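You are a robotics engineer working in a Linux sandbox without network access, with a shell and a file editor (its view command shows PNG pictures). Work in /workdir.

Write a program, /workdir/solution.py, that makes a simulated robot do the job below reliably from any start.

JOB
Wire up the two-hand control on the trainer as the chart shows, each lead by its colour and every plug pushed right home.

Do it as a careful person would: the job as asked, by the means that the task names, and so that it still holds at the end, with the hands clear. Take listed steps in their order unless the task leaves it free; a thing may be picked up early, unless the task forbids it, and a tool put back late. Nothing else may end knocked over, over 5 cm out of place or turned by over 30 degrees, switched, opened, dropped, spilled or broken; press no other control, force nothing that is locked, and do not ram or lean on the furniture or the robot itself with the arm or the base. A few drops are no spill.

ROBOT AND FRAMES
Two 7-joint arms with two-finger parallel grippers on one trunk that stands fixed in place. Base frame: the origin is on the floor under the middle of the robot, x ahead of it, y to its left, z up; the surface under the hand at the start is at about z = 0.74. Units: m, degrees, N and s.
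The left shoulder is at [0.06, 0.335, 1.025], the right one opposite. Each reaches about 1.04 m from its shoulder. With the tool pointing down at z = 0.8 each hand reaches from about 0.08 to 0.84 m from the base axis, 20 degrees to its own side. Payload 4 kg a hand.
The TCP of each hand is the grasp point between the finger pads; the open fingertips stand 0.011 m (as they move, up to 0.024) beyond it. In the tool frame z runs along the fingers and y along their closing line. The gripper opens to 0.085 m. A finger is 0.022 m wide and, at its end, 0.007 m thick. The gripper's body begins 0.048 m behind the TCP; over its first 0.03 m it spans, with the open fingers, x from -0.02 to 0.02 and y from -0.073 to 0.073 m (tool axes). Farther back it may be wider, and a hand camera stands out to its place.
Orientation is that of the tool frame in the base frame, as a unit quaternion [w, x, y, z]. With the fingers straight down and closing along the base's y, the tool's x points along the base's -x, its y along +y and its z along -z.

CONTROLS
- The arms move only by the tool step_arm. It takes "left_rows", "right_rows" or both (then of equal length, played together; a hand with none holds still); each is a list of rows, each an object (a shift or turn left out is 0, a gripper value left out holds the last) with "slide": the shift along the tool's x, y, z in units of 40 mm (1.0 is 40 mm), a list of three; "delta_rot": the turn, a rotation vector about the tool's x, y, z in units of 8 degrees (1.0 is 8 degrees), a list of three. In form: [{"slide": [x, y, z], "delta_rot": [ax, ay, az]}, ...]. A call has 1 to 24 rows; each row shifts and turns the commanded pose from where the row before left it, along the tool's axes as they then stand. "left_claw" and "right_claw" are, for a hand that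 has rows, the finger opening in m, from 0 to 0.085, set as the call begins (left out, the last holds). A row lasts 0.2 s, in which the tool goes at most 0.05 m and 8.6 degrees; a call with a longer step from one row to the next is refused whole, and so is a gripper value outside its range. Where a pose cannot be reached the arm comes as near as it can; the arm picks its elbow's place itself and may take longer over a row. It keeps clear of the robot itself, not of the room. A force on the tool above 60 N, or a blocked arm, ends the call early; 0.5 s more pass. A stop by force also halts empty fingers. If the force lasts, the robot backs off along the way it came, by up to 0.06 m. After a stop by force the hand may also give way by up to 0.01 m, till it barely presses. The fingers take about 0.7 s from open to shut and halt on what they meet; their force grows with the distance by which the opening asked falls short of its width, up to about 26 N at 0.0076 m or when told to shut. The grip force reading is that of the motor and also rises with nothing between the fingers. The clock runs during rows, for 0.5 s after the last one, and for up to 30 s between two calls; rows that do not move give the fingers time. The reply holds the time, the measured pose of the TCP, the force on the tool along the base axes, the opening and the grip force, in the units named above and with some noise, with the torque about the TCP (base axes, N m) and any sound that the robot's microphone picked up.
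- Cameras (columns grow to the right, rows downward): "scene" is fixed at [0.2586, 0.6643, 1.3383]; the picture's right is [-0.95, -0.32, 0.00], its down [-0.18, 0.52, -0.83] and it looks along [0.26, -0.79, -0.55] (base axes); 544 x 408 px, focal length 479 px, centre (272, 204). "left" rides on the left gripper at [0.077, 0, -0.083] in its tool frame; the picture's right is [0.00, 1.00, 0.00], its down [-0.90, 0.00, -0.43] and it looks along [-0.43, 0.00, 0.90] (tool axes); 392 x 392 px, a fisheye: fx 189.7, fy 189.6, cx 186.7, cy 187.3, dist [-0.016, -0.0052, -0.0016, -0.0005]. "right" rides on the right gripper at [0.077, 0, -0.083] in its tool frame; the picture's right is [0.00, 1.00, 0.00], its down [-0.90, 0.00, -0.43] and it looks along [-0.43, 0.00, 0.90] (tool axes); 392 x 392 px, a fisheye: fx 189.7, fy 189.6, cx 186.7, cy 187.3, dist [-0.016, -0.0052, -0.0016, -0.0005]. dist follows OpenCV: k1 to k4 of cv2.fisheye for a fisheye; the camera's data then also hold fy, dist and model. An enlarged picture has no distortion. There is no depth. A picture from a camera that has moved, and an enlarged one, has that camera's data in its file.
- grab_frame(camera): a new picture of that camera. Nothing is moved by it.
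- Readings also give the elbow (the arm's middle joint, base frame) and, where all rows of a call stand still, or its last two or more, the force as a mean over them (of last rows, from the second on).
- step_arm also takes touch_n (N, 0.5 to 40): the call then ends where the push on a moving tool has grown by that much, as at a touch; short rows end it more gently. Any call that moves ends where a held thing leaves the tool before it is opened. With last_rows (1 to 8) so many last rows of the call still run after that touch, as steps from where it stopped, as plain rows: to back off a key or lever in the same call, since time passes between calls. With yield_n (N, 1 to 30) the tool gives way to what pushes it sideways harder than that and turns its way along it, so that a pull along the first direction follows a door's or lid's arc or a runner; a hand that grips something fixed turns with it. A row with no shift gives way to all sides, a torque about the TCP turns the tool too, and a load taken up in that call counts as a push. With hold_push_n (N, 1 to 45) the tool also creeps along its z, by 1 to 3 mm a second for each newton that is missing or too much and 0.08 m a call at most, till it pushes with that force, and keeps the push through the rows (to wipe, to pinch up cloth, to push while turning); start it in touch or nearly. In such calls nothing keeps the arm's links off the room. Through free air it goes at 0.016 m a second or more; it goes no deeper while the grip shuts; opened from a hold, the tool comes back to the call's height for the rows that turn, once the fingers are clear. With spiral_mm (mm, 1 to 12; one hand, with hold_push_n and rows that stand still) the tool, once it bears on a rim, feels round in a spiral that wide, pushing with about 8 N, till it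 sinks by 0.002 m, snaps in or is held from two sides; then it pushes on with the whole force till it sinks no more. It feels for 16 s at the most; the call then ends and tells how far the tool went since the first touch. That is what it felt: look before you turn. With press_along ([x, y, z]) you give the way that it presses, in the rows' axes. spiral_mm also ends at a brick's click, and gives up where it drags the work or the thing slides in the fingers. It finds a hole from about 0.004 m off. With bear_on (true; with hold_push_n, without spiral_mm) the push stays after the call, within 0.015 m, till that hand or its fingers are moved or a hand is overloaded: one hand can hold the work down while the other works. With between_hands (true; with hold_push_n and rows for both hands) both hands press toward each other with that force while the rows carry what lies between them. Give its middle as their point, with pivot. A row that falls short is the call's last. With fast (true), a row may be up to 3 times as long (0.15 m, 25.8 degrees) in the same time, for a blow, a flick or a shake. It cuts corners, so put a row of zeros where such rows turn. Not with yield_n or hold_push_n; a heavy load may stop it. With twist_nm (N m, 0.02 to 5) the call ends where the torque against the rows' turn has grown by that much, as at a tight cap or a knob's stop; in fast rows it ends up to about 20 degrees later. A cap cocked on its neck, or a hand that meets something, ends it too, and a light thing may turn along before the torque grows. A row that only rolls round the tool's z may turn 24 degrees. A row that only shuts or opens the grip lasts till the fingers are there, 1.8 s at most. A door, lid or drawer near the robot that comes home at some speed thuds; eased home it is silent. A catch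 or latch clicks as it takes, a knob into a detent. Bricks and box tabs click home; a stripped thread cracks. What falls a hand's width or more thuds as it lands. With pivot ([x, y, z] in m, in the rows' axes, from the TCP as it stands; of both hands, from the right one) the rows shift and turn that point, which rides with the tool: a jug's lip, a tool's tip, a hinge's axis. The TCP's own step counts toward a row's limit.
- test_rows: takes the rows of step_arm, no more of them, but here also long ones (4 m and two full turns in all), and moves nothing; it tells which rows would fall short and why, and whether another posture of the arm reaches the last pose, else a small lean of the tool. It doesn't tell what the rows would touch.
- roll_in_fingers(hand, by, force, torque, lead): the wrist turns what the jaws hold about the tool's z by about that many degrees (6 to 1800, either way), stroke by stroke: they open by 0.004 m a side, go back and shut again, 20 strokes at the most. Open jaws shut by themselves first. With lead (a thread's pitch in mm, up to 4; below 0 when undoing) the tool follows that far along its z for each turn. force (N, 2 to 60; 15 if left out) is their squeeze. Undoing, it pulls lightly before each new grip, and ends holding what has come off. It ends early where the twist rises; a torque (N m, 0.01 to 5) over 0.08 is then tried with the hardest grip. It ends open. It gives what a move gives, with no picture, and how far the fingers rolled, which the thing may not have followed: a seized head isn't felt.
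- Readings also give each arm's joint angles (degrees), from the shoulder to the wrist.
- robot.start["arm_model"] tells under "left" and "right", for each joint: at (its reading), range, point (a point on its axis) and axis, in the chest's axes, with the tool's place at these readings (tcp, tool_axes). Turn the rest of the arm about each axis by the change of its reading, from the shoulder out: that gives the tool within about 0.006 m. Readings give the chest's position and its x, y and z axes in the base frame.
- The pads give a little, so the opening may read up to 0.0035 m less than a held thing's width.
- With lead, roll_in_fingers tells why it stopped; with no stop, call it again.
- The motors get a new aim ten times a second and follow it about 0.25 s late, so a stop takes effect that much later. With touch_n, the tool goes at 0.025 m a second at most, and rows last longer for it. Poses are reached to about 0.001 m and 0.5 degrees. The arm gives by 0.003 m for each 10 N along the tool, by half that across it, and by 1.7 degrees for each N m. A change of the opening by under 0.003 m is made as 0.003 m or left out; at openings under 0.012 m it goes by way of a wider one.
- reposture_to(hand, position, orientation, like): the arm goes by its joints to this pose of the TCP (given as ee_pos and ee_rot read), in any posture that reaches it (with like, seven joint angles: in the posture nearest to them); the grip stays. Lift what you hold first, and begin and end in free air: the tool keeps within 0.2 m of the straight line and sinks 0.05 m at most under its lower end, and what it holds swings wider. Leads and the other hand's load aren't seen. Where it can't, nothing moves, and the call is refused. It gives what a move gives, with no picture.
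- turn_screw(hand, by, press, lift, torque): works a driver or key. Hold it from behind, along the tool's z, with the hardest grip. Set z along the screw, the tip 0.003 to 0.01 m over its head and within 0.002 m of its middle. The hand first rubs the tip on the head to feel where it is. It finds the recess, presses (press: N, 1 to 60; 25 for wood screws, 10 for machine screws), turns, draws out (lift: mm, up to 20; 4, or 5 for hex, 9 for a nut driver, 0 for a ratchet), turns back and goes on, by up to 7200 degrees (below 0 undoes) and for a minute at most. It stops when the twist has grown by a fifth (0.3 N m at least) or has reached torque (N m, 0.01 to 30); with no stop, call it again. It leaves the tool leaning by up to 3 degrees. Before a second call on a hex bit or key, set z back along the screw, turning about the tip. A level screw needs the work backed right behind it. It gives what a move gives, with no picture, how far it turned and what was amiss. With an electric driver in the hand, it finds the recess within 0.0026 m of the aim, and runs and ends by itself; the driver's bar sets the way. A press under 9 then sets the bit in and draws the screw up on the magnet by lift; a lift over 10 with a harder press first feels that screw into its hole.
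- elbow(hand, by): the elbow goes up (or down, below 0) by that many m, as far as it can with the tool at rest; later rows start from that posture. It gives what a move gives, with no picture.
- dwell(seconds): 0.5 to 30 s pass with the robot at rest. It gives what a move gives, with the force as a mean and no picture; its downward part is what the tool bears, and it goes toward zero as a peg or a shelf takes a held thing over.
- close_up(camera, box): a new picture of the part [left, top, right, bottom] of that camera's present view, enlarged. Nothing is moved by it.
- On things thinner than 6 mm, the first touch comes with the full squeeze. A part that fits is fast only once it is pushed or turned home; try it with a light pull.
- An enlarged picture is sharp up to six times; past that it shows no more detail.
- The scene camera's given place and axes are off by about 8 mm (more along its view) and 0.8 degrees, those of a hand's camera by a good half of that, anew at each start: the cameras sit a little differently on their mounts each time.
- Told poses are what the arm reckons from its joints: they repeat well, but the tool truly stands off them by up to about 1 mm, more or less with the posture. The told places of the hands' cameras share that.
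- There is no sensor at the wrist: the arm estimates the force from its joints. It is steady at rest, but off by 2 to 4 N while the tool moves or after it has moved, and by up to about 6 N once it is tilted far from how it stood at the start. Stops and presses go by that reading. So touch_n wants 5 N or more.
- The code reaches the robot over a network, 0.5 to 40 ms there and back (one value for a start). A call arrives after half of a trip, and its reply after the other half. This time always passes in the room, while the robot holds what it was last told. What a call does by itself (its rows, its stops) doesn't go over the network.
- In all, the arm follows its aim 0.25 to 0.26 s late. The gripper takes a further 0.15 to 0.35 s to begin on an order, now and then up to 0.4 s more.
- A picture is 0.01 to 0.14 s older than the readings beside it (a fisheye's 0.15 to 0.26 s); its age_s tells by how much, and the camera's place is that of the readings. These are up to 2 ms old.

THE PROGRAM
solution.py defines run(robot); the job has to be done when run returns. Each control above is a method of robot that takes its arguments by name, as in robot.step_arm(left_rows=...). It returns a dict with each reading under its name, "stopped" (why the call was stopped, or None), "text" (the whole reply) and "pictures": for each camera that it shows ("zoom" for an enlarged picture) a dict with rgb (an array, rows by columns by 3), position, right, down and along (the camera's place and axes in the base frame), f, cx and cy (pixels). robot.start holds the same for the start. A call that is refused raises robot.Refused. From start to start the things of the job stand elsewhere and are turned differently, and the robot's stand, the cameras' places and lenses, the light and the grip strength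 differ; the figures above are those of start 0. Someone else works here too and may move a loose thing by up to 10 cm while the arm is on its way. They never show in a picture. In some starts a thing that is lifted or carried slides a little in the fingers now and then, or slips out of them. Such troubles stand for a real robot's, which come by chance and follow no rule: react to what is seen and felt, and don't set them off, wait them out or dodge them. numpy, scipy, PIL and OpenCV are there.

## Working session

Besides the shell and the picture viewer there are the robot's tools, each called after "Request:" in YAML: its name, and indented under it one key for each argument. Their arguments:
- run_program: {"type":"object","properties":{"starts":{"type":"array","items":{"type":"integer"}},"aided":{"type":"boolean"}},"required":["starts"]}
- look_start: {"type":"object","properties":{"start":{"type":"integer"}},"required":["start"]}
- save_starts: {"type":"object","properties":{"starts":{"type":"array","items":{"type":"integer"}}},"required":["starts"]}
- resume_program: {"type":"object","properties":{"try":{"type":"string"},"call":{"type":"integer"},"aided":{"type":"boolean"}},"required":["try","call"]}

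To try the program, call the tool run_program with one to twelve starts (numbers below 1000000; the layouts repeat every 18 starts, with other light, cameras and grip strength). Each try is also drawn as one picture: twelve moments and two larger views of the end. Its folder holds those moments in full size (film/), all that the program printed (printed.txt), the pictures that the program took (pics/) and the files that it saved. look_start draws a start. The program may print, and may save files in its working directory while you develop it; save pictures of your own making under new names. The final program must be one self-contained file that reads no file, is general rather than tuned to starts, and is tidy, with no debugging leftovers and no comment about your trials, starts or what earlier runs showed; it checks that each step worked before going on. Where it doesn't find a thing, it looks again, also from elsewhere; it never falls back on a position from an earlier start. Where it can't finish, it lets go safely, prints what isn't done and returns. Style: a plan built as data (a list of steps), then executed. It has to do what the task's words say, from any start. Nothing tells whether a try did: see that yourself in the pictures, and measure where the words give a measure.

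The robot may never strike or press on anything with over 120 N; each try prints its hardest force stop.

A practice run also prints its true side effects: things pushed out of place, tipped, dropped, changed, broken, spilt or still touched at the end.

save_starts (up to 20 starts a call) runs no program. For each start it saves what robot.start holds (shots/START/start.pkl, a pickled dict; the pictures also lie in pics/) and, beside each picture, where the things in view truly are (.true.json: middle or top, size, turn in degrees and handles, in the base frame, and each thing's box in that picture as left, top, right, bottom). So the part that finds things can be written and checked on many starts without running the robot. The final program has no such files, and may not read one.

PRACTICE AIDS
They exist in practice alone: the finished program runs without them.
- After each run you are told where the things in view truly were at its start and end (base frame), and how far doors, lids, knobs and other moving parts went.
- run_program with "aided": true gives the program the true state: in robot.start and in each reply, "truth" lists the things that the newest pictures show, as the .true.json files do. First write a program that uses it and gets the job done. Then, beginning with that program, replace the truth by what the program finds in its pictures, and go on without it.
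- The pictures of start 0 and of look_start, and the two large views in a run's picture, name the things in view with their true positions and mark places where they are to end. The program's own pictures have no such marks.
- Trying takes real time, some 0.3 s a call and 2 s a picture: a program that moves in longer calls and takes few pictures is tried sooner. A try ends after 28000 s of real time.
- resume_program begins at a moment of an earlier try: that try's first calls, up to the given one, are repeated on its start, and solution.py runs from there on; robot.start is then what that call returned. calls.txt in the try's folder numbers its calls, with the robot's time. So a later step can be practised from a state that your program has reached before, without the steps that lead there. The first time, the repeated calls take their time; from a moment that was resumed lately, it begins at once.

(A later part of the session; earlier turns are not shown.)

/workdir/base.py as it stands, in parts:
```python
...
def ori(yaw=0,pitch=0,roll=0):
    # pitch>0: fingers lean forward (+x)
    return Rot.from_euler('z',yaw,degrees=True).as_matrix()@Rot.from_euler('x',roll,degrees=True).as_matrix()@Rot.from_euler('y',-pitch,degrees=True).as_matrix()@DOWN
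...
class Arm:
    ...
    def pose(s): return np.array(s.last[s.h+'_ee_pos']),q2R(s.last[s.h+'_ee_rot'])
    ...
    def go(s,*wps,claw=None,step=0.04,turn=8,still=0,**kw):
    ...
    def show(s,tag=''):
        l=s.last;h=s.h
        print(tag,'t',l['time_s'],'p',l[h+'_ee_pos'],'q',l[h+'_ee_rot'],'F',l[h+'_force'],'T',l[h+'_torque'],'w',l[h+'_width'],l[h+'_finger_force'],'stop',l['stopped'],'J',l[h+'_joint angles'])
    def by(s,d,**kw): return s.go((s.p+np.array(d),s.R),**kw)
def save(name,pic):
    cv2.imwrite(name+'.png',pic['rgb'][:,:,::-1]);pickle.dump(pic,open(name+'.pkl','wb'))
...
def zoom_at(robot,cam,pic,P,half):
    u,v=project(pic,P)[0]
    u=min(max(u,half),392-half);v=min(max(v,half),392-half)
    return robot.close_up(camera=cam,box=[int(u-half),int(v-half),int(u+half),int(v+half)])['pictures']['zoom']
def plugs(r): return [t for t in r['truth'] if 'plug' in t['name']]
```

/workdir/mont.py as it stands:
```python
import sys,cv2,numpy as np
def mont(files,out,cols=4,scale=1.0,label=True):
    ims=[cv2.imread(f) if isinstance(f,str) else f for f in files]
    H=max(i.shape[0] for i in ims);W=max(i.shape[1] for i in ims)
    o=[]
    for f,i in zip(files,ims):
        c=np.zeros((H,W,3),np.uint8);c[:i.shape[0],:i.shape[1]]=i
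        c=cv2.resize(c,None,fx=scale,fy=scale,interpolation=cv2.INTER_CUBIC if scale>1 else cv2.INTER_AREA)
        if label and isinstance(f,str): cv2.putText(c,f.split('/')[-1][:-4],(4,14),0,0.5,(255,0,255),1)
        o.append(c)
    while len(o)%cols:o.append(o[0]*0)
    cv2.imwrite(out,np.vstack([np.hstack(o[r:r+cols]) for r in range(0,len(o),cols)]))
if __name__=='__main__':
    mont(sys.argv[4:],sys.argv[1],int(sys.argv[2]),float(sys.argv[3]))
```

Request:
run_program:
  starts: [0,8,11]
  aided: true

```text
start 0: the program ran to its end; ended at 185 s after 101 calls; force stops 0; side effects: none; picture: runs/005_start0/film.png
truly, at the start (base frame, m): red patch lead middle [0.52, 0.237, 0.743]; red patch plug middle [0.605, 0.206, 0.746], turned -83.0 degrees; red patch plug middle [0.595, 0.286, 0.746], turned -83.0 degrees; black patch lead middle [0.453, 0.04, 0.743]; black patch plug middle [0.554, 0.134, 0.746], turned -94.0 degrees; black patch plug middle [0.541, -0.066, 0.746], turned -94.0 degrees; yellow patch lead middle [0.484, -0.303, 0.743]; yellow patch plug middle [0.533, -0.379, 0.746], turned -121.0 degrees; yellow patch plug middle [0.574, -0.311, 0.746], turned -121.0 degrees; blue patch lead middle [0.397, -0.125, 0.743]; blue patch plug middle [0.481, -0.134, 0.746], turned -75.0 degrees; blue patch plug middle [0.466, -0.076, 0.746], turned -76.0 degrees; right trainer key middle [0.675, -0.167, 0.822], slid to -0.0 (shut 0.0, open 0.004); left trainer key middle [0.675, 0.128, 0.822], slid to -0.0 (shut 0.0, open 0.004)
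truly, at the end (base frame, m): red patch lead middle [0.54, 0.14, 0.755]; red patch plug middle [0.599, 0.187, 0.746], turned -29.0 degrees; red patch plug middle [0.607, 0.164, 0.78], turned -90.0 degrees; black patch lead middle [0.514, -0.02, 0.757]; black patch plug middle [0.602, 0.092, 0.779], turned -90.0 degrees; black patch plug middle [0.6, -0.131, 0.779], turned -90.0 degrees; yellow patch lead middle [0.532, -0.143, 0.764]; yellow patch plug middle [0.607, -0.203, 0.78], turned -90.0 degrees; yellow patch plug middle [0.607, -0.082, 0.78], turned -90.0 degrees; blue patch lead middle [0.522, -0.016, 0.758]; blue patch plug middle [0.593, -0.052, 0.746], turned -91.0 degrees; blue patch plug middle [0.607, 0.006, 0.78], turned -90.0 degrees; right trainer key middle [0.675, -0.167, 0.822], slid to -0.0 (shut 0.0, open 0.004); left trainer key middle [0.675, 0.128, 0.822], slid to -0.0 (shut 0.0, open 0.004); wiring chart middle [0.826, 0.006, 0.873], turned -87.0 degrees
truly, parts that move: right trainer key slides from 0 (shut) to 4 (open) mm: -0 at the start, -0 to -0 on the way, -0 at the end; left trainer key slides from 0 (shut) to 4 (open) mm: -0 at the start, -0 to -0 on the way, -0 at the end
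blue V0 rel [-0.154 -0.082 -0.001] yaw 14.0 tilt 90
  in -0.0247 [-6.3  1.   3.3] 0.0, 1.0]]
  home -0.0149 [-19.7   4.8   7.4] ['heard: snap']
blue A2 rel [-0.123 -0.08   0.   ] yaw -71.0 tilt 89
  in -0.0292 [-12.7   4.8   3.2] 04, 0.0001, 1.0]]
  home -0.0183 [-21.1   8.4   2.2] []
red V24 rel [-0.015  0.163 -0.001] yaw 7.0 tilt 90
  descent t 56.8 p [0.6034, 0.2061, 0.7931] q [0.004, -0.06, 0.998, -0.003] F [-1.9, 0.5, -0.3] T [-0.08, -0.27, -0.09] w 0.03 0.1 stop stopped in row 2 (left hand): the force on the tool changed by as much as was asked; the commanded pose now lies on the row's line, as far along as the tool got J [-16.1, 65.0, -61.9, 80.4, 58.7, 68.9, 121.1]
  grip t 58.7 p [0.6033, 0.2061, 0.7931] q [-0.002, -0.06, 0.998, 0.0] F [-1.3, -0.2, -0.3] T [-0.01, -0.27, -0.07] w 0.0 20.6 stop None J [-15.7, 65.2, -61.7, 79.5, 58.3, 69.9, 121.5]
  in -0.0215 [-0.4 -0.3  0.7] 0]]
  home -0.0124 [-17.7   4.9   5.8] []
red L11 rel [-0.025  0.122 -0.001] yaw 7.0 tilt 90
  in -0.0229 [-3.7  1.5  0.6] 0.0, 1.0]]
  home -0.0156 [-23.    3.4   7.8] ['heard: snap']
yellow A1 rel [-0.046 -0.229 -0.001] yaw -31.0 tilt 90
  in -0.0226 [-3.8 -0.5  1.4] 0.0, 1.0]]
  home -0.0157 [-20.6  -3.9   5.2] ['heard: snap']
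yellow R14 rel [-0.103  0.01  -0.001] yaw -46.0 tilt 90
  in -0.0244 [-6.  -1.3  1.9] 0.0, 1.0]]
  home -0.0149 [-19.8  -2.9   4.8] ['heard: snap']
black R11 rel [-0.077  0.066 -0.001] yaw -2.0 tilt 90
  in -0.0286 [-13.4  -3.2   4.4] 0.0, 1.0]]
  MISS
  home -0.0181 [-22.4  -4.9   3.4] []
black L14 rel [-0.062  0.035 -0.001] yaw 30.0 tilt 90
  in -0.0277 [-10.   -4.2   6.1] 3, -0.0001, 1.0]]
  home -0.0185 [-23.9  -8.2   9.3] []
red patch plug [-0.021  0.207 -0.034] -29.0 90
red patch plug [-0.013  0.184  0.   ] -90.0 91
black patch plug [-0.018  0.112 -0.001] -90.0 91
black patch plug [-0.02  -0.112 -0.001] -90.0 93
yellow patch plug [-0.013 -0.184  0.   ] -90.0 90
yellow patch plug [-0.013 -0.062  0.   ] -90.0 91
blue patch plug [-0.027 -0.032 -0.034] -91.0 90
blue patch plug [-0.013  0.026  0.   ] -90.0 90

start 8: the program ran to its end; ended at 181 s after 101 calls; force stops 0; side effects: none; picture: runs/005_start8/film.png
truly, at the start (base frame, m): red patch lead middle [0.495, 0.216, 0.743]; red patch plug middle [0.582, 0.195, 0.746], turned -77.0 degrees; red patch plug middle [0.565, 0.273, 0.746], turned -77.0 degrees; black patch lead middle [0.412, 0.026, 0.743]; black patch plug middle [0.523, 0.108, 0.746], turned -100.0 degrees; black patch plug middle [0.488, -0.089, 0.746], turned -100.0 degrees; yellow patch lead middle [0.356, -0.239, 0.743]; yellow patch plug middle [0.437, -0.279, 0.746], turned -90.0 degrees; yellow patch plug middle [0.438, -0.199, 0.747], turned -90.0 degrees; blue patch lead middle [0.446, -0.23, 0.743]; blue patch plug middle [0.515, -0.286, 0.746], turned -93.0 degrees; blue patch plug middle [0.519, -0.226, 0.746], turned -93.0 degrees; left trainer key middle [0.625, 0.078, 0.822], slid to -0.0 (shut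 0.0, open 0.004); right trainer key middle [0.625, -0.217, 0.822], slid to -0.0 (shut 0.0, open 0.004); wiring chart middle [0.854, -0.048, 0.873], turned -93.0 degrees
truly, at the end (base frame, m): red patch lead middle [0.51, 0.104, 0.754]; red patch plug middle [0.58, 0.174, 0.746], turned -33.0 degrees; red patch plug middle [0.555, 0.114, 0.779], turned -90.0 degrees; black patch lead middle [0.464, -0.067, 0.753]; black patch plug middle [0.537, 0.082, 0.746], turned -57.0 degrees; black patch plug middle [0.557, -0.181, 0.78], turned -91.0 degrees; yellow patch lead middle [0.481, -0.192, 0.768]; yellow patch plug middle [0.557, -0.253, 0.78], turned -90.0 degrees; yellow patch plug middle [0.557, -0.129, 0.779], turned -90.0 degrees; blue patch lead middle [0.518, -0.117, 0.804]; blue patch plug middle [0.556, -0.101, 0.782], turned -72.0 degrees; blue patch plug middle [0.556, -0.044, 0.78], turned -90.0 degrees; left trainer key middle [0.625, 0.078, 0.822], slid to -0.0 (shut 0.0, open 0.004); right trainer key middle [0.625, -0.217, 0.822], slid to -0.0 (shut 0.0, open 0.004); wiring chart middle [0.854, -0.048, 0.873], turned -93.0 degrees
truly, parts that move: left trainer key slides from 0 (shut) to 4 (open) mm: -0 at the start, -0 to -0 on the way, -0 at the end; right trainer key slides from 0 (shut) to 4 (open) mm: -0 at the start, -0 to -0 on the way, -0 at the end
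blue V0 rel [-0.051 -0.182 -0.001] yaw -3.0 tilt 90
  in -0.0244 [-4.6  0.6  1.2] 0.0, 1.0]]
  home -0.0148 [-16.9   3.    3.2] ['heard: snap']
blue A2 rel [-0.071 -0.104 -0.001] yaw -37.0 tilt 90
  in -0.0246 [-5.8  0.  -1.1] 0.0, 1.0]]
  home -0.0144 [-16.6   4.3   2.8] ['heard: snap']
red V24 rel [ 0.012  0.202 -0.001] yaw 13.0 tilt 90
  in 0.0076 [-7.9  3.4  1.1] 01, 0.0001, 1.0]]
stops so far: 2
  home 0.0241 [-6.8  3.9  0.3] []
red L11 rel [ 0.004  0.156 -0.001] yaw 30.0 tilt 90
  in -0.023 [-4.4  1.3 -1.8] 0.0, 1.0]]
stops so far: 2
  home -0.0162 [-21.2   5.    4.6] ['heard: snap']
yellow R14 rel [-0.131 -0.023 -0.001] yaw -29.0 tilt 90
  in -0.0232 [-3.9  0.8 -0.1] 0.0, 1.0]]
stops so far: 2
  home -0.0161 [-22.6  -0.5   4.6] ['heard: snap']
yellow A1 rel [-0.15   0.059  0.003] yaw 82.0 tilt 89
  in -0.024 [-3.8 -0.9  0.6] 0.0, 1.0]]
stops so far: 2
  home -0.014 [-17.8  -1.8   1.7] ['heard: snap']
black R11 rel [-0.082  0.092 -0.001] yaw -11.0 tilt 90
  in -0.0212 [ 0.8 -9.9 -0.9] 01, 0.0003, 1.0]]
heard: pop, pop
stops so far: 2
  home -0.014 [-15.2 -13.7   5.3] ['heard: snap']
black L14 rel [-0.04   0.049 -0.001] yaw 32.0 tilt 90
  descent t 164.5 p [0.5284, 0.091, 0.7932] q [0.003, -0.278, 0.961, 0.005] F [-2.3, 0.1, 5.3] T [-0.06, 0.04, 0.01] w 0.0304 0.5 stop stopped in row 3 (right hand): the force on the tool changed by as much as was asked; the commanded pose now lies on the row's line, as far along as the tool got J [20.4, 69.4, -58.4, 60.8, 55.5, 74.5, 141.7]
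  grip t 166.4 p [0.5294, 0.089, 0.7893] q [0.001, -0.276, 0.961, -0.001] F [-2.0, 0.3, 0.1] T [0.08, -0.09, 0.04] w 0.0 26.8 stop None J [20.7, 69.7, -57.9, 60.4, 55.6, 74.9, 141.5]
  in -0.0215 [-1.5  1.  -0.7] 0]]
stops so far: 2
  home -0.0124 [-13.8  -2.2   2.3] []
red patch plug [ 0.01   0.244 -0.034] -33.0 90
red patch plug [-0.015  0.184 -0.001] -90.0 91
black patch plug [-0.033  0.152 -0.034] -57.0 90
black patch plug [-0.013 -0.111  0.   ] -91.0 91
yellow patch plug [-0.013 -0.184  0.   ] -90.0 90
yellow patch plug [-0.013 -0.06  -0.001] -90.0 90
blue patch plug [-0.014 -0.032  0.002] -72.0 82
blue patch plug [-0.014  0.026  0.   ] -90.0 90

start 11: the program ran to its end; ended at 180 s after 101 calls; force stops 0; side effects: none; picture: runs/005_start11/film.png
truly, at the start (base frame, m): red patch lead middle [0.36, 0.292, 0.743]; red patch plug middle [0.449, 0.28, 0.746], turned -71.0 degrees; red patch plug middle [0.424, 0.355, 0.746], turned -71.0 degrees; black patch lead middle [0.265, 0.113, 0.742]; black patch plug middle [0.387, 0.176, 0.746], turned -109.0 degrees; black patch plug middle [0.321, -0.013, 0.746], turned -109.0 degrees; yellow patch lead middle [0.406, -0.26, 0.743]; yellow patch plug middle [0.466, -0.327, 0.746], turned -112.0 degrees; yellow patch plug middle [0.496, -0.253, 0.746], turned -112.0 degrees; blue patch lead middle [0.345, -0.027, 0.745]; blue patch plug middle [0.395, -0.049, 0.746], turned -119.0 degrees; blue patch plug middle [0.424, 0.004, 0.746], turned -119.0 degrees; right trainer key middle [0.525, -0.118, 0.822], slid to -0.0 (shut 0.0, open 0.004); left trainer key middle [0.525, 0.177, 0.822], slid to -0.0 (shut 0.0, open 0.004); wiring chart middle [0.741, 0.066, 0.873], turned -86.0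 degrees
truly, at the end (base frame, m): red patch lead middle [0.391, 0.194, 0.756]; red patch plug middle [0.437, 0.255, 0.746], turned -18.0 degrees; red patch plug middle [0.457, 0.213, 0.78], turned -90.0 degrees; black patch lead middle [0.369, 0.03, 0.76]; black patch plug middle [0.457, 0.142, 0.78], turned -90.0 degrees; black patch plug middle [0.455, -0.081, 0.78], turned -90.0 degrees; yellow patch lead middle [0.379, -0.193, 0.756]; yellow patch plug middle [0.46, -0.218, 0.746], turned -78.0 degrees; yellow patch plug middle [0.457, -0.153, 0.78], turned -90.0 degrees; blue patch lead middle [0.404, -0.006, 0.776]; blue patch plug middle [0.457, 0.004, 0.78], turned -90.0 degrees; blue patch plug middle [0.457, 0.056, 0.78], turned -90.0 degrees; right trainer key middle [0.525, -0.118, 0.822], slid to -0.0 (shut 0.0, open 0.004); left trainer key middle [0.525, 0.177, 0.822], slid to -0.0 (shut 0.0, open 0.004); wiring chart middle [0.741, 0.066, 0.873], turned -86.0 degrees
truly, parts that move: right trainer key slides from 0 (shut) to 4 (open) mm: -0 at the start, -0 to -0 on the way, -0 at the end; left trainer key slides from 0 (shut) to 4 (open) mm: -0 at the start, -0 to -0 on the way, -0 at the end
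blue V0 rel [-0.046 -0.051 -0.001] yaw -29.0 tilt 90
  in -0.0226 [-4.1  0.8 -1.4] 0.0, 1.0]]
  home -0.0157 [-18.1   4.4   2.4] ['heard: snap']
blue A2 rel [-0.058 -0.048 -0.001] yaw -60.0 tilt 90
  in -0.0255 [-5.9  2.  -1.3] 0.0, 1.0]]
  home -0.0157 [-16.6   5.3   2.1] ['heard: snap']
red V24 rel [-0.021  0.189 -0.001] yaw 19.0 tilt 90
  descent t 55.0 p [0.448, 0.2801, 0.7796] q [0.0, -0.166, 0.986, -0.003] F [-0.9, 2.9, 2.5] T [-0.35, -0.12, 0.0] w 0.03 0.0 stop stopped in row 4 (left hand): the force on the tool changed by as much as was asked; the commanded pose now lies on the row's line, as far along as the tool got J [-21.8, 44.2, -42.4, 115.6, 47.7, 39.0, 109.1]
  grip t 57.0 p [0.4469, 0.2787, 0.7794] q [0.0, -0.162, 0.987, 0.001] F [-0.2, 1.1, 0.2] T [-0.29, -0.03, 0.09] w 0.0 17.8 stop None J [-21.2, 44.1, -42.2, 115.6, 47.8, 39.2, 108.8]
  in -0.022 [ 0.5  0.8 -0.1] 0]]
  home -0.0125 [-14.5   3.2   3.4] []
red L11 rel [-0.046  0.142 -0.001] yaw 19.0 tilt 90
  in -0.0233 [-3.6  1.3 -0.8] 0.0, 1.0]]
  home -0.0164 [-18.2   1.7   3.5] ['heard: snap']
yellow A1 rel [ 0.026 -0.22  -0.001] yaw -22.0 tilt 90
  in -0.0133 [-8.  -3.3  1.7] 0.0, 1.0]]
stops so far: 2
  home -0.0119 [-32.8  -7.2   8.3] []
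yellow R14 rel [-0.032  0.013 -0.001] yaw 2.0 tilt 90
  in -0.0235 [-4.7  1.2  0. ] 0.0, 1.0]]
stops so far: 2
  home -0.0139 [-15.1   1.    1.6] ['heard: snap']
black R11 rel [-0.156  0.079 -0.001] yaw -14.0 tilt 90
  in -0.0229 [-2.3  1.9 -2.6] 0]]
stops so far: 2
  home -0.0132 [-15.4  -0.7   1.6] []
black L14 rel [-0.079  0.022 -0.001] yaw 25.0 tilt 90
  in -0.0256 [-6.5 -1.5  2.9] 2, -0.0001, 1.0]]
stops so far: 2
  home -0.013 [-11.3  -2.4   5.1] ['heard: snap']
red patch plug [-0.033  0.226 -0.034] -18.0 90
red patch plug [-0.013  0.184  0.   ] -90.0 90
black patch plug [-0.013  0.112  0.   ] -90.0 90
black patch plug [-0.015 -0.11   0.   ] -90.0 90
yellow patch plug [-0.01  -0.248 -0.034] -78.0 90
yellow patch plug [-0.013 -0.182  0.   ] -90.0 90
blue patch plug [-0.013 -0.026  0.   ] -90.0 90
blue patch plug [-0.013  0.027  0.   ] -90.0 90
```

```bash
cd /workdir; python3 mont.py v/m.png 5 0.9 runs/005_start0/s?.png runs/005_start0/pics/000_left.png runs/005_start8/s?.png
```

```text
(no output)
```

View /workdir/v/m.png

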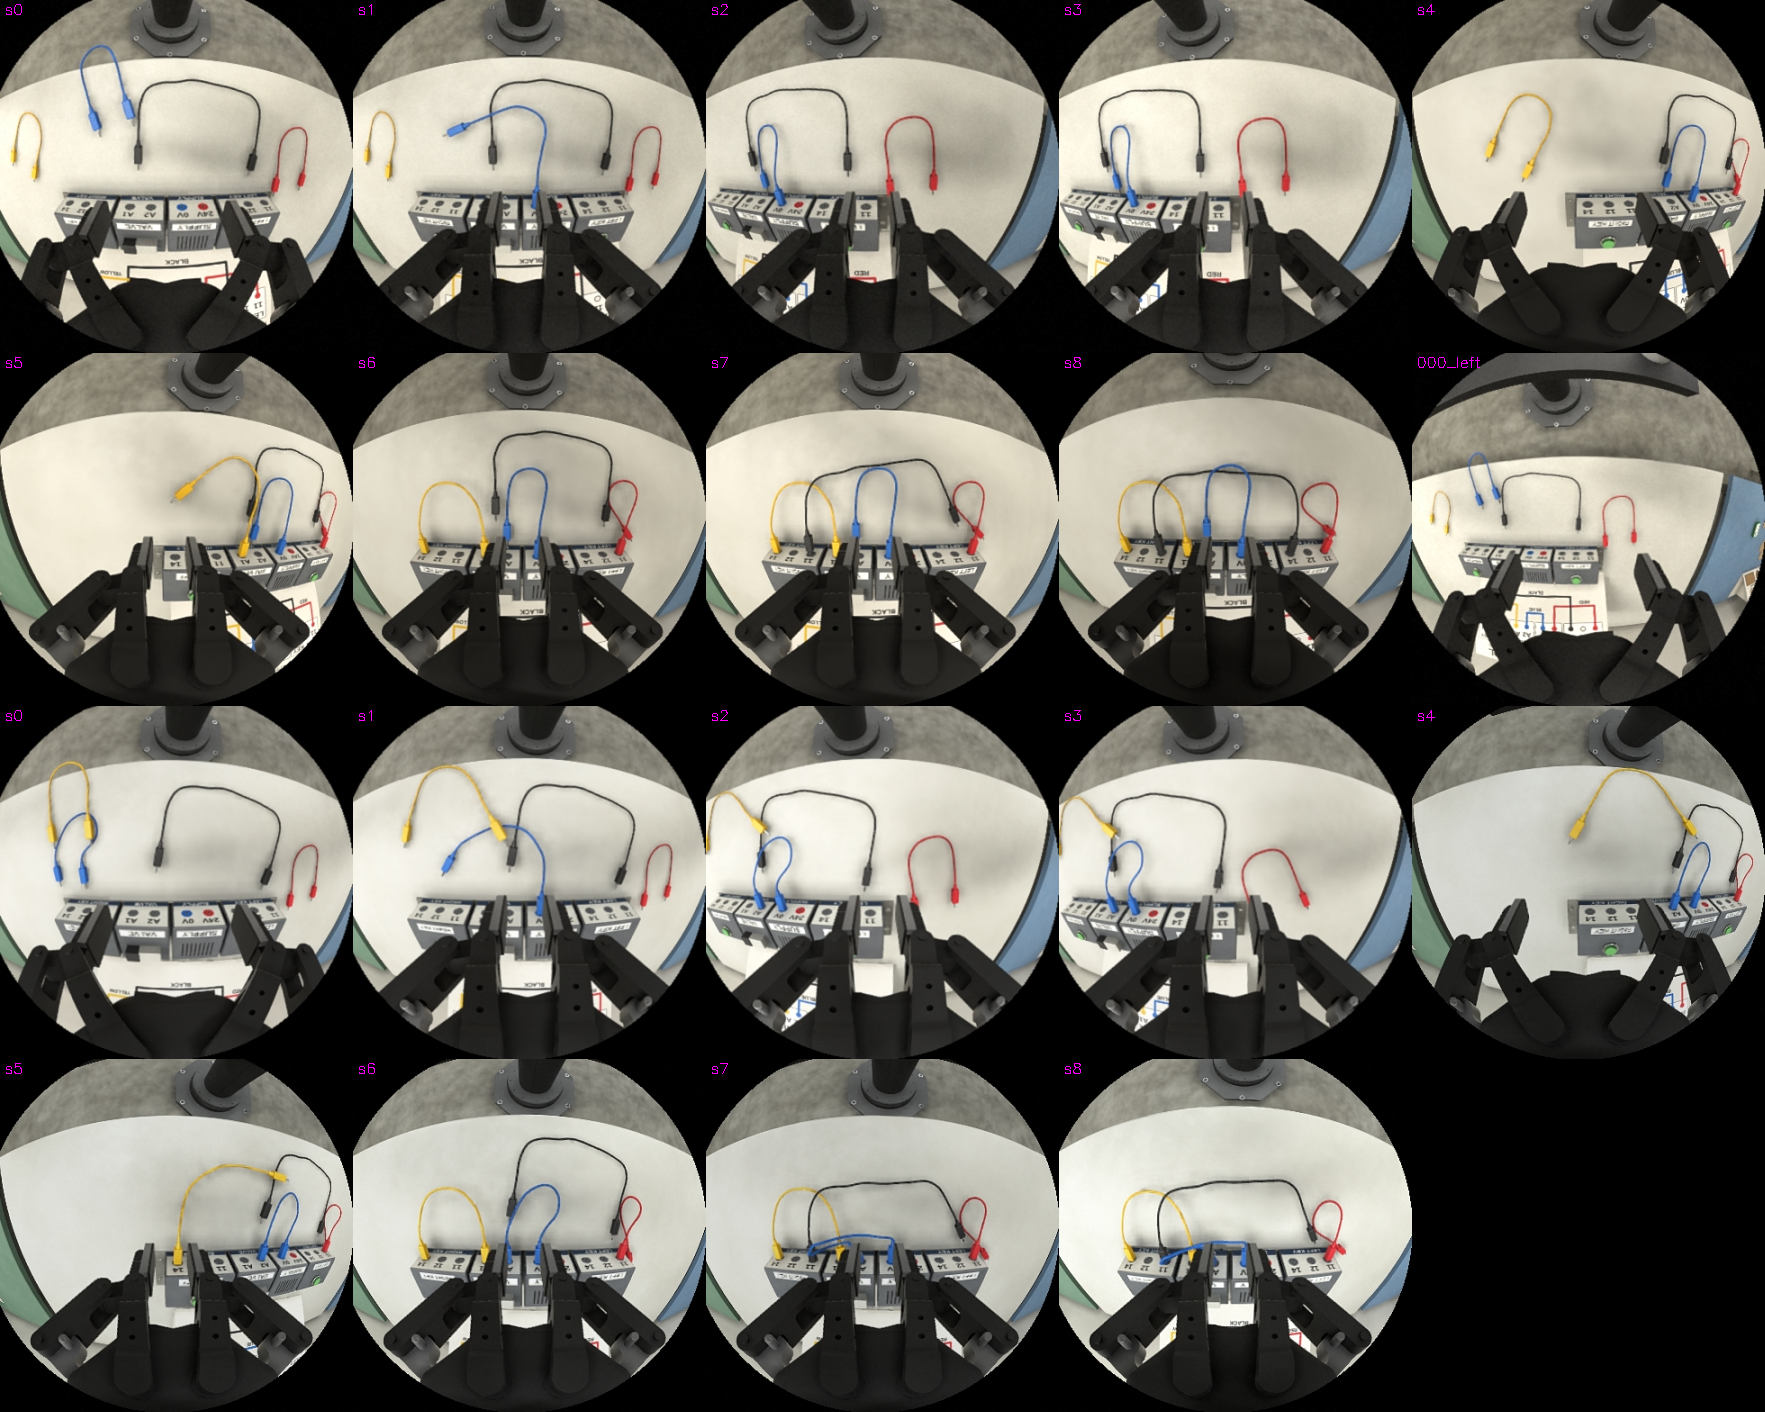

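View /workdir/runs/005_start8/film.png

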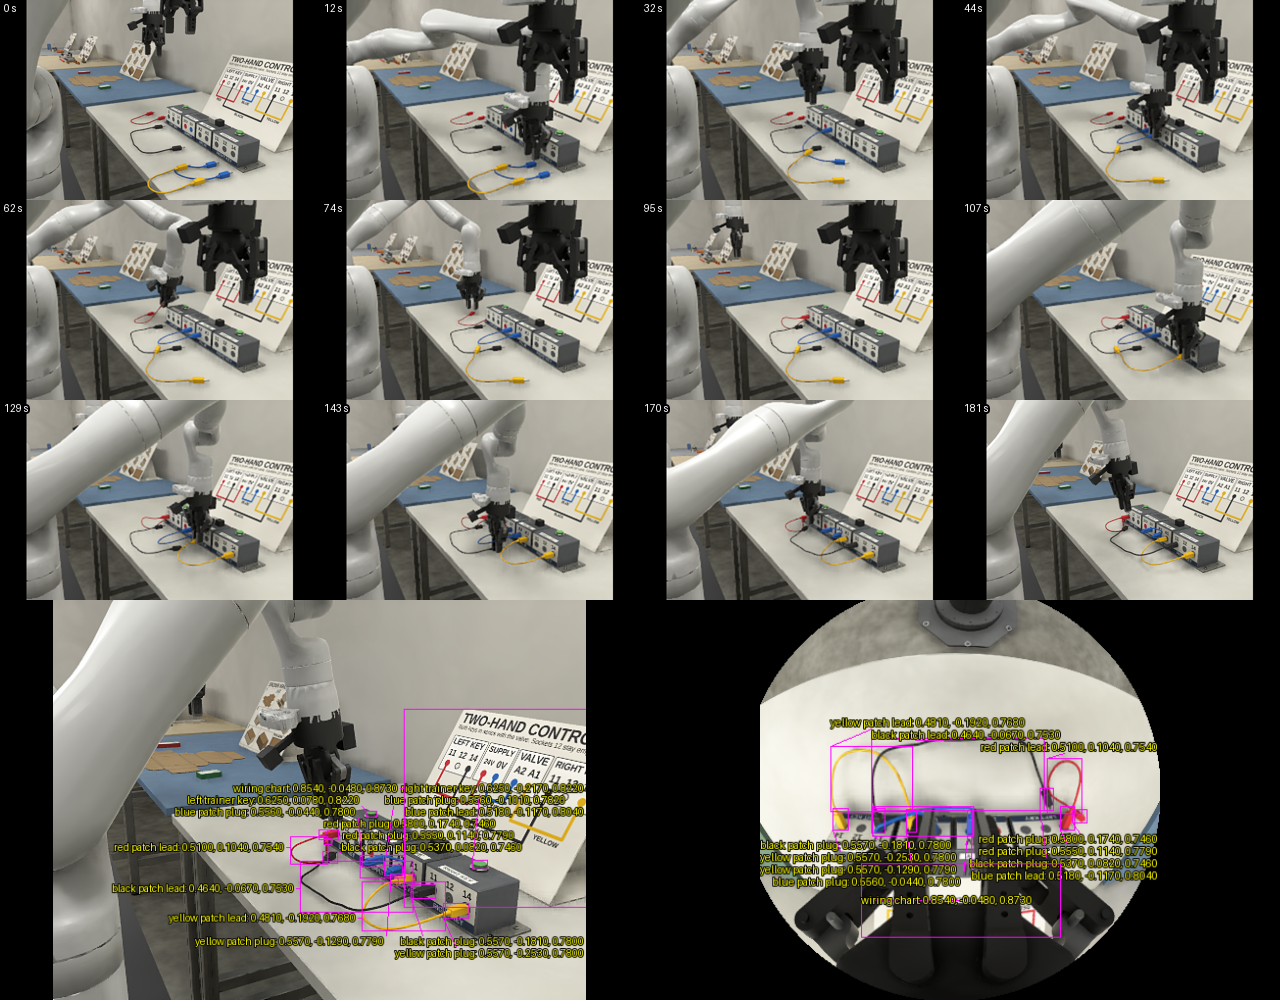

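```bash
cd /workdir; cat >> base.py <<'EOF'
def extra(r): return [l for l in r['text'].split('\n') if not l.startswith(('left','right','chest','time'))]
EOF
cat base.py > solution.py; cat >> solution.py <<'EOF'
def run(robot):
    L=Arm(robot,'left');R=Arm(robot,'right')
    R.go(([0.40,-0.40,1.05],ori()))
    L.go(([0.551,0.134,0.80],ori(-4,0)),claw=0.03)
    L.go(([0.551,0.134,0.7655],ori(-4,0)),step=0.015,still=2);L.show()
    L.go(still=4,claw=0.0);L.show()
    y=-0.0195+0.1115;X=0.62
    L.go(([0.56,0.134,0.80],ori(0,0)),([0.585,y,0.799],ori(0,0)),still=2);L.show()
    def blk():
        t=[t for t in plugs(L.last) if 'black' in t['name'] and t['centre'][2]>0.76]
        return [(np.subtract(t['centre'],L.pose()[0]).round(4),t['yaw'],t.get('tilt')) for t in t]
    robot.grab_frame(camera='left')
    n=0
    for mode,dy,dz,pit in [('p',0,0,0),('p',1,0,0),('p',-1,0,0),('p',0,1,0),('p',0,-1,0),('p',2,0,0),('p',-2,0,0),('p',0,2,0),('p',0,-2,0),('s',0,0,0),('s',2,0,0),('s',0,2.5,0),('s',-2,-2,0),('p',0,0,5),('p',0,0,-5),('s',1,0,10)]:
        o=ori(0,pit);tip=np.array([-0.030,0,0.019])
        tgt=np.array([X-0.004,y+dy/1000,0.780+dz/1000])-o@tip
        L.go((tgt,o),still=2);p,_=L.pose();L.by(tgt-p,still=2);p,_=L.pose()
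        print('==',mode,dy,dz,pit,'err',((p-tgt)*1000).round(1),blk());f0=L.last['left_force']
        save('a%02d'%n,robot.close_up(camera='left',box=[144,205,224,285])['pictures']['zoom'])
        def rep(tag):print('  ',tag,((L.pose()[0]-tgt)*1000).round(1),np.subtract(L.last['left_force'],f0).round(1),extra(L.last),L.last['stopped'],blk())
        if mode=='p':
            L.by([0.010,0,0],step=0.002,still=2);rep('10')
            save('b%02d'%n,robot.close_up(camera='left',box=[144,205,224,285])['pictures']['zoom'])
            L.by([0.004,0,0],step=0.002,still=2);rep('14')
            if L.pose()[0][0]-tgt[0]>0.0065:
                L.by([0.015,0,0],step=0.002,still=2);rep('29')
        else:
            t=L.last['time_s']
            L.last=robot.step_arm(left_rows=[{'slide':[0,0,0]}]*2,hold_push_n=25,spiral_mm=4,press_along=list(o.T@[1,0,0]));rep('sp %.1f'%(L.last['time_s']-t))
            L.p,L.R=L.pose()
        L.by([tgt[0]-L.p[0]-0.008,0,0],step=0.004,still=2);rep('out');n+=1
EOF
```

```text
(no output)
```

Request:
run_program:
  starts: [0]
  aided: true

```text
start 0: the program ran to its end; ended at 178 s after 117 calls; force stops 0; side effects: wt black lead a is still touched; picture: runs/006_start0/film.png
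truly, at the start (base frame, m): red patch lead middle [0.52, 0.237, 0.743]; red patch plug middle [0.605, 0.206, 0.746], turned -83.0 degrees; red patch plug middle [0.595, 0.286, 0.746], turned -83.0 degrees; black patch lead middle [0.453, 0.04, 0.743]; black patch plug middle [0.554, 0.134, 0.746], turned -94.0 degrees; black patch plug middle [0.541, -0.066, 0.746], turned -94.0 degrees; yellow patch lead middle [0.484, -0.303, 0.743]; yellow patch plug middle [0.533, -0.379, 0.746], turned -121.0 degrees; yellow patch plug middle [0.574, -0.311, 0.746], turned -121.0 degrees; blue patch lead middle [0.397, -0.125, 0.743]; blue patch plug middle [0.481, -0.134, 0.746], turned -75.0 degrees; blue patch plug middle [0.466, -0.076, 0.746], turned -76.0 degrees; right trainer key middle [0.675, -0.167, 0.822], slid to -0.0 (shut 0.0, open 0.004); left trainer key middle [0.675, 0.128, 0.822], slid to -0.0 (shut 0.0, open 0.004)
truly, at the end (base frame, m): red patch lead middle [0.52, 0.237, 0.743]; red patch plug middle [0.605, 0.206, 0.746], turned -83.0 degrees; red patch plug middle [0.595, 0.286, 0.746], turned -83.0 degrees; black patch lead middle [0.462, 0.025, 0.749]; black patch plug middle [0.577, 0.092, 0.777], turned -91.0 degrees; black patch plug middle [0.541, -0.066, 0.746], turned -92.0 degrees; yellow patch lead middle [0.484, -0.303, 0.743]; yellow patch plug middle [0.533, -0.379, 0.746], turned -121.0 degrees; yellow patch plug middle [0.574, -0.311, 0.746], turned -121.0 degrees; blue patch lead middle [0.397, -0.125, 0.743]; blue patch plug middle [0.481, -0.134, 0.746], turned -75.0 degrees; blue patch plug middle [0.466, -0.076, 0.746], turned -76.0 degrees; left trainer key middle [0.675, 0.128, 0.822], slid to -0.0 (shut 0.0, open 0.004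); wiring chart middle [0.826, 0.006, 0.873], turned -87.0 degrees; right trainer key middle [0.675, -0.167, 0.822], slid to -0.0 (shut 0.0, open 0.004)
truly, parts that move: right trainer key slides from 0 (shut) to 4 (open) mm: -0 at the start, -0 to -0 on the way, -0 at the end; left trainer key slides from 0 (shut) to 4 (open) mm: -0 at the start, -0 to -0 on the way, -0 at the end
e is now the measured one'] stopped in row 2 (left hand): it sank and bears again, or is held from two sides; the commanded pose is now the measured one [(array([ 0.0014,  0.0002, -0.0186]), -90.0, 90)]
   out [-7.1  0.2 -3.1] [ 1.5 -0.3  0.5] ['heard: pop'] None [(array([ 0.0011, -0.0002, -0.0184]), -90.0, 90)]
== s -2 -2 0 err [ 0.5  0.  -0.8] [(array([ 0.0025,  0.    , -0.0182]), -90.0, 94)]
   sp 4.0 [19.2  1.3  1.4] [-1.2 -0.7 -0.3] ['the left tool went since the first touch: [0.014, 0.0006, 0.002]', 'heard: snap', 'stopped in row 2 (left hand): it sank and bears again, or is held from two sides; the commanded pose is now the measured one'] stopped in row 2 (left hand): it sank and bears again, or is held from two sides; the commanded pose is now the measured one [(array([ 0.0018,  0.0007, -0.0184]), -90.0, 90)]
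   out [-7.6  1.2  1.3] [ 1.1 -0.3 -0.5] ['heard: pop'] None [(array([ 0.0016, -0.0002, -0.0183]), -90.0, 90)]
== p 0 0 5 err [ 0.2  0.2 -0.2] [(array([ 0.0043, -0.0002, -0.0181]), -90.0, 99)]
   10 [ 7.5 -0.1 -2.4] [-5.5  1.1 -0.8] [] None [(array([ 0.004 ,  0.0001, -0.0179]), -90.0, 99)]
   14 [ 8.1 -0.1 -2.1] [-10.4   1.7   1.4] [] None [(array([ 0.0044,  0.0001, -0.0182]), -90.0, 99)]
   29 [12.2 -0.3 -2.7] [-29.7   5.4   7.9] [] None [(array([ 0.0023,  0.0003, -0.0176]), -90.0, 100)]
   out [-7.2 -0.2 -1. ] [ 2.3 -0.1  0.1] [] None [(array([ 0.0037,  0.0002, -0.0183]), -90.0, 97)]
== p 0 0 -5 err [ 0.5  0.3 -0.3] [(array([ 0.0007, -0.0003, -0.0182]), -90.0, 87)]
   10 [ 8.5  0.1 -1.4] [-5.3  0.9 -0.6] [] None [(array([ 0.0007, -0.0001, -0.0181]), -90.0, 87)]
   14 [11.9 -0.2 -1.3] [-6.4  0.7 -1.1] [] None [(array([ 0.0003,  0.0002, -0.0192]), -90.0, 87)]
   29 [17.4 -0.5 -2.6] [-24.6   3.8   4.1] [] None [(array([-0.0002,  0.0005, -0.0179]), -90.0, 89)]
   out [-8.1 -0.3  0.2] [-0.3 -1.6  0.3] [] None [(array([ 0.0003,  0.0003, -0.0187]), -90.0, 89)]
== s 1 0 10 err [-0.7  0.2 -0.4] [(array([ 0.0045, -0.0002, -0.0181]), -90.0, 104)]
   sp 13.0 [15.6 -0.6  2.9] [-1.4  0.5  1.4] ['the left tool went since the first touch: [0.0077, 0.0004, 0.0047]', 'stopped in row 2 (left hand): it sank and bears again, or is held from two sides; the commanded pose is now the measured one'] stopped in row 2 (left hand): it sank and bears again, or is held from two sides; the commanded pose is now the measured one [(array([ 0.0022, -0.0004, -0.0184]), -91.0, 94)]
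   out [-7.9 -1.1  2.2] [0.3 1.7 3. ] [] None [(array([ 0.0017,  0.0001, -0.0187]), -91.0, 94)]
```

```bash
cd /workdir; cut -c1-330 runs/006_start0/printed.txt | sed 's/array//g'
```

```text
 t 5.2 p [0.5502, 0.1342, 0.7656] q [0.001, 0.037, 0.999, 0.001] F [-1.1, -1.1, -0.2] T [0.16, -0.26, -0.06] w 0.0296 0.0 stop None J [8.1, 51.1, -23.6, 88.2, 25.8, 46.1, 142.3]
 t 7.5 p [0.5502, 0.1342, 0.7655] q [0.001, 0.037, 0.999, 0.001] F [-1.0, -1.2, -0.2] T [0.17, -0.25, -0.08] w 0.0129 26.2 stop None J [8.1, 51.1, -23.6, 88.2, 25.8, 46.1, 142.3]
 t 9.0 p [0.5845, 0.0914, 0.7984] q [0.0, 0.001, 1.0, 0.002] F [-1.5, -0.6, -0.1] T [0.12, -0.19, -0.04] w 0.0129 25.8 stop None J [12.0, 53.0, -24.1, 75.4, 23.2, 56.5, 139.6]
== p 0 0 0 err [-0.2 -0.1 -0.1] [(([ 0.0042,  0.0001, -0.0189]), -90.0, 90)]
   10 [ 7.3 -0.2 -0.1] [-6.   0.8  2. ] [] None [(([ 0.0037,  0.0002, -0.0189]), -90.0, 90)]
   14 [10.9 -0.1 -0.1] [-6.5  1.4  2.2] [] None [(([ 0.0041,  0.0001, -0.0189]), -90.0, 90)]
   29 [17.7 -0.3 -0.2] [-21.5   5.7   6.2] ['heard: snap'] None [(([ 0.0033,  0.0003, -0.0188]), -90.0, 90)]
   out [-7.6 -0.4 -0.4] [ 0.7 -0.1 -1. ] ['heard: pop'] None [(([ 0.0036,  0.0004, -0.0186]), -90.0, 91)]
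== p 1 0 0 err [ 0.4 -0.2 -0.2] [(([ 0.0036,  0.0002, -0.0188]), -90.0, 91)]
   10 [ 7.7 -1.  -0.6] [-5.1 -0.1  0.8] [] None [(([ 0.0033,  0.    , -0.0184]), -90.0, 91)]
   14 [10.9 -0.9 -0.7] [-5.4  0.5  0.4] [] None [(([ 0.0041, -0.0001, -0.0183]), -90.0, 91)]
   29 [17.6 -1.2 -0.4] [-22.3   3.7   6.2] ['heard: snap'] None [(([ 0.0034,  0.0002, -0.0186]), -90.0, 90)]
   out [-6.8 -0.5  0.5] [ 0.1  1.  -1.1] ['heard: pop'] None [(([ 0.0038,  0.0005, -0.0185]), -90.0, 91)]
== p -1 0 0 err [ 0.2 -0.4 -0.1] [(([ 0.0038, -0.0006, -0.0189]), -90.0, 91)]
   10 [ 7.4  0.7 -0.6] [-4.4  1.7 -0.4] [] None [(([ 0.0036,  0.0003, -0.0184]), -90.0, 91)]
   14 [11.2  0.6 -0.5] [-5.4  2.8  0.4] [] None [(([ 0.0038,  0.0004, -0.0185]), -90.0, 91)]
   29 [17.9  0.6 -0.3] [-22.6   5.4   7.5] ['heard: snap'] None [(([ 0.0031,  0.0004, -0.0187]), -90.0, 90)]
   out [-6.6 -0.5  0. ] [ 1.8 -0.1 -1.9] ['heard: pop'] None [(([ 0.0036, -0.0005, -0.019 ]), -90.0, 91)]
== p 0 1 0 err [ 1.  -0.5  0. ] [(([ 0.004 ,  0.0005, -0.019 ]), -90.0, 91)]
   10 [ 7.7 -0.1 -1.7] [-4.7  0.1 -1.4] [] None [(([ 0.0033,  0.0001, -0.0183]), -90.0, 91)]
   14 [11.4 -0.2 -1.6] [-6.2  1.  -0.9] [] None [(([ 0.0036,  0.0002, -0.0184]), -90.0, 91)]
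   29 [17.6 -0.3 -1.3] [-22.8   5.1   5.5] ['heard: snap'] None [(([ 0.0034,  0.0003, -0.0187]), -90.0, 90)]
   out [-5.8 -0.1 -0.1] [ 2.   0.6 -0.8] ['heard: pop'] None [(([ 0.0038,  0.0001, -0.0189]), -90.0, 91)]
== p 0 -1 0 err [ 0.5 -0.5  0.3] [(([ 0.0035, -0.0005, -0.0183]), -90.0, 91)]
   10 [ 7.5 -0.3  0.4] [-6.  -0.7  2.5] [] None [(([ 0.0035,  0.0003, -0.0194]), -90.0, 91)]
   14 [11.2  0.   0.3] [-7.  -0.7  2.7] [] None [(([ 0.0038,  0.    , -0.0183]), -90.0, 91)]
   29 [17.7 -0.4  0.8] [-22.6   3.6   8.8] ['heard: snap'] None [(([ 0.0033,  0.0004, -0.0188]), -90.0, 90)]
   out [-6.6  0.   1. ] [ 0.4 -0.7  1.5] ['heard: pop'] None [(([ 0.0036,  0.    , -0.019 ]), -90.0, 91)]
== p 2 0 0 err [-0.3  0.  -0.3] [(([ 0.0033,  0.    , -0.0187]), -90.0, 91)]
   10 [ 7.1 -1.9 -0.9] [-4.5 -1.2  0.6] [] None [(([ 0.0039, -0.0001, -0.0191]), -90.0, 91)]
   14 [11.1 -2.  -0.8] [-5.5 -1.5 -0.3] [] None [(([ 0.0039,  0.    , -0.0182]), -90.0, 91)]
   29 [17.5 -2.2 -0.5] [-21.2   1.7   5. ] ['heard: snap'] None [(([ 0.0035,  0.0002, -0.0185]), -90.0, 90)]
   out [-5.8 -0.2 -0.7] [ 2.7  1.8 -3.2] ['heard: pop'] None [(([ 0.0038,  0.0002, -0.0183]), -90.0, 91)]
== p -2 0 0 err [ 0.2 -0.2  0.4] [(([ 0.0038,  0.0002, -0.0184]), -90.0, 91)]
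   10 [ 3.6 -1.  -0.5] [-13.3   0.8   4. ] [] None [(([ 0.0034,  0.    , -0.0185]), -90.0, 91)]
   14 [ 3.7 -1.1 -0.4] [-18.8   2.    5.7] [] None [(([ 0.0033,  0.0001, -0.0186]), -90.0, 90)]
   out [-5.4 -0.7  0.7] [ 0.9 -1.2  1.3] [] None [(([ 0.0034, -0.0003, -0.0187]), -90.0, 91)]
== p 0 2 0 err [ 0.6 -0.7  0. ] [(([ 0.0034, -0.0003, -0.019 ]), -90.0, 91)]
   10 [ 7.4  0.  -2.6] [-6.1 -0.2 -2.2] [] None [(([ 0.0036,  0.    , -0.0184]), -90.0, 91)]
   14 [10.8  0.  -2.5] [-6.7  0.6 -2.1] [] None [(([ 0.0032,  0.    , -0.0185]), -90.0, 91)]
   29 [17.9 -0.2 -2.2] [-23.2   3.5   4.8] ['heard: snap'] None [(([ 0.0031,  0.0002, -0.0188]), -90.0, 90)]
   out [-4.7  0.   0.4] [0.2 0.1 0.1] ['heard: pop'] None [(([ 0.0037,  0.    , -0.0184]), -90.0, 91)]
== p 0 -2 0 err [ 0.9 -0.5 -0.1] [(([ 0.0041,  0.0005, -0.0189]), -90.0, 91)]
   10 [ 4.4 -0.9  0.4] [-10.9   2.7   3.6] [] None [(([ 0.0036, -0.0001, -0.0184]), -90.0, 91)]
   14 [ 4.6 -0.9  0.5] [-19.2   4.3   7.4] [] None [(([ 0.0034, -0.0001, -0.0185]), -90.0, 90)]
   out [-5.  -0.6 -0.1] [ 0.7  0.9 -0.4] [] None [(([ 0.004 , -0.0004, -0.0189]), -90.0, 91)]
== s 0 0 0 err [ 0.1 -0.1 -0.1] [(([ 0.0039,  0.0001, -0.0189]), -90.0, 91)]
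   sp 3.5 [18.7 -0.4 -0.1] [-1.3 -0.7  0.2] ['the left tool went since the first touch: [0.0106, -0.0001, 0.0007]', 'heard: snap', 'stopped in row 2 (left hand): it sank and bears again, or is held from two sides; the commanded pose is now the measured one'] stopped in row 2 (left hand): it sank and bears again, or is held from 
   out [-7.5 -0.5 -0.3] [-0.1 -0.3  0.4] ['heard: pop'] None [(([ 0.0025,  0.0005, -0.0187]), -90.0, 89)]
== s 2 0 0 err [0.3 0.3 0.3] [(([ 0.0037, -0.0003, -0.0183]), -90.0, 93)]
   sp 4.0 [19.6 -2.2 -0.2] [-1.6  0.9 -0.1] ['the left tool went since the first touch: [0.0116, -0.0002, 0.0013]', 'heard: snap', 'stopped in row 2 (left hand): it sank and bears again, or is held from two sides; the commanded pose is now the measured one'] stopped in row 2 (left hand): it sank and bears again, or is held from 
   out [-7.5 -2.  -0.3] [ 1.1  1.1 -0.4] ['heard: pop'] None [(([ 0.0015,  0.    , -0.0187]), -90.0, 89)]
== s 0 2.5 0 err [ 0.  -0.2 -0.5] [(([ 0.003 ,  0.0002, -0.018 ]), -90.0, 94)]
   sp 4.8 [19.6 -0.2 -2.9] [-1.7  0.9 -0.8] ['the left tool went since the first touch: [0.0153, 0.0, -0.0014]', 'heard: snap', 'stopped in row 2 (left hand): it sank and bears again, or is held from two sides; the commanded pose is now the measured one'] stopped in row 2 (left hand): it sank and bears again, or is held from two
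   out [-7.1  0.2 -3.1] [ 1.5 -0.3  0.5] ['heard: pop'] None [(([ 0.0011, -0.0002, -0.0184]), -90.0, 90)]
== s -2 -2 0 err [ 0.5  0.  -0.8] [(([ 0.0025,  0.    , -0.0182]), -90.0, 94)]
   sp 4.0 [19.2  1.3  1.4] [-1.2 -0.7 -0.3] ['the left tool went since the first touch: [0.014, 0.0006, 0.002]', 'heard: snap', 'stopped in row 2 (left hand): it sank and bears again, or is held from two sides; the commanded pose is now the measured one'] stopped in row 2 (left hand): it sank and bears again, or is held from two
   out [-7.6  1.2  1.3] [ 1.1 -0.3 -0.5] ['heard: pop'] None [(([ 0.0016, -0.0002, -0.0183]), -90.0, 90)]
== p 0 0 5 err [ 0.2  0.2 -0.2] [(([ 0.0043, -0.0002, -0.0181]), -90.0, 99)]
   10 [ 7.5 -0.1 -2.4] [-5.5  1.1 -0.8] [] None [(([ 0.004 ,  0.0001, -0.0179]), -90.0, 99)]
   14 [ 8.1 -0.1 -2.1] [-10.4   1.7   1.4] [] None [(([ 0.0044,  0.0001, -0.0182]), -90.0, 99)]
   29 [12.2 -0.3 -2.7] [-29.7   5.4   7.9] [] None [(([ 0.0023,  0.0003, -0.0176]), -90.0, 100)]
   out [-7.2 -0.2 -1. ] [ 2.3 -0.1  0.1] [] None [(([ 0.0037,  0.0002, -0.0183]), -90.0, 97)]
== p 0 0 -5 err [ 0.5  0.3 -0.3] [(([ 0.0007, -0.0003, -0.0182]), -90.0, 87)]
   10 [ 8.5  0.1 -1.4] [-5.3  0.9 -0.6] [] None [(([ 0.0007, -0.0001, -0.0181]), -90.0, 87)]
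   14 [11.9 -0.2 -1.3] [-6.4  0.7 -1.1] [] None [(([ 0.0003,  0.0002, -0.0192]), -90.0, 87)]
   29 [17.4 -0.5 -2.6] [-24.6   3.8   4.1] [] None [(([-0.0002,  0.0005, -0.0179]), -90.0, 89)]
   out [-8.1 -0.3  0.2] [-0.3 -1.6  0.3] [] None [(([ 0.0003,  0.0003, -0.0187]), -90.0, 89)]
== s 1 0 10 err [-0.7  0.2 -0.4] [(([ 0.0045, -0.0002, -0.0181]), -90.0, 104)]
   sp 13.0 [15.6 -0.6  2.9] [-1.4  0.5  1.4] ['the left tool went since the first touch: [0.0077, 0.0004, 0.0047]', 'stopped in row 2 (left hand): it sank and bears again, or is held from two sides; the commanded pose is now the measured one'] stopped in row 2 (left hand): it sank and bears again, or is held from two sides; the 
   out [-7.9 -1.1  2.2] [0.3 1.7 3. ] [] None [(([ 0.0017,  0.0001, -0.0187]), -91.0, 94)]
```

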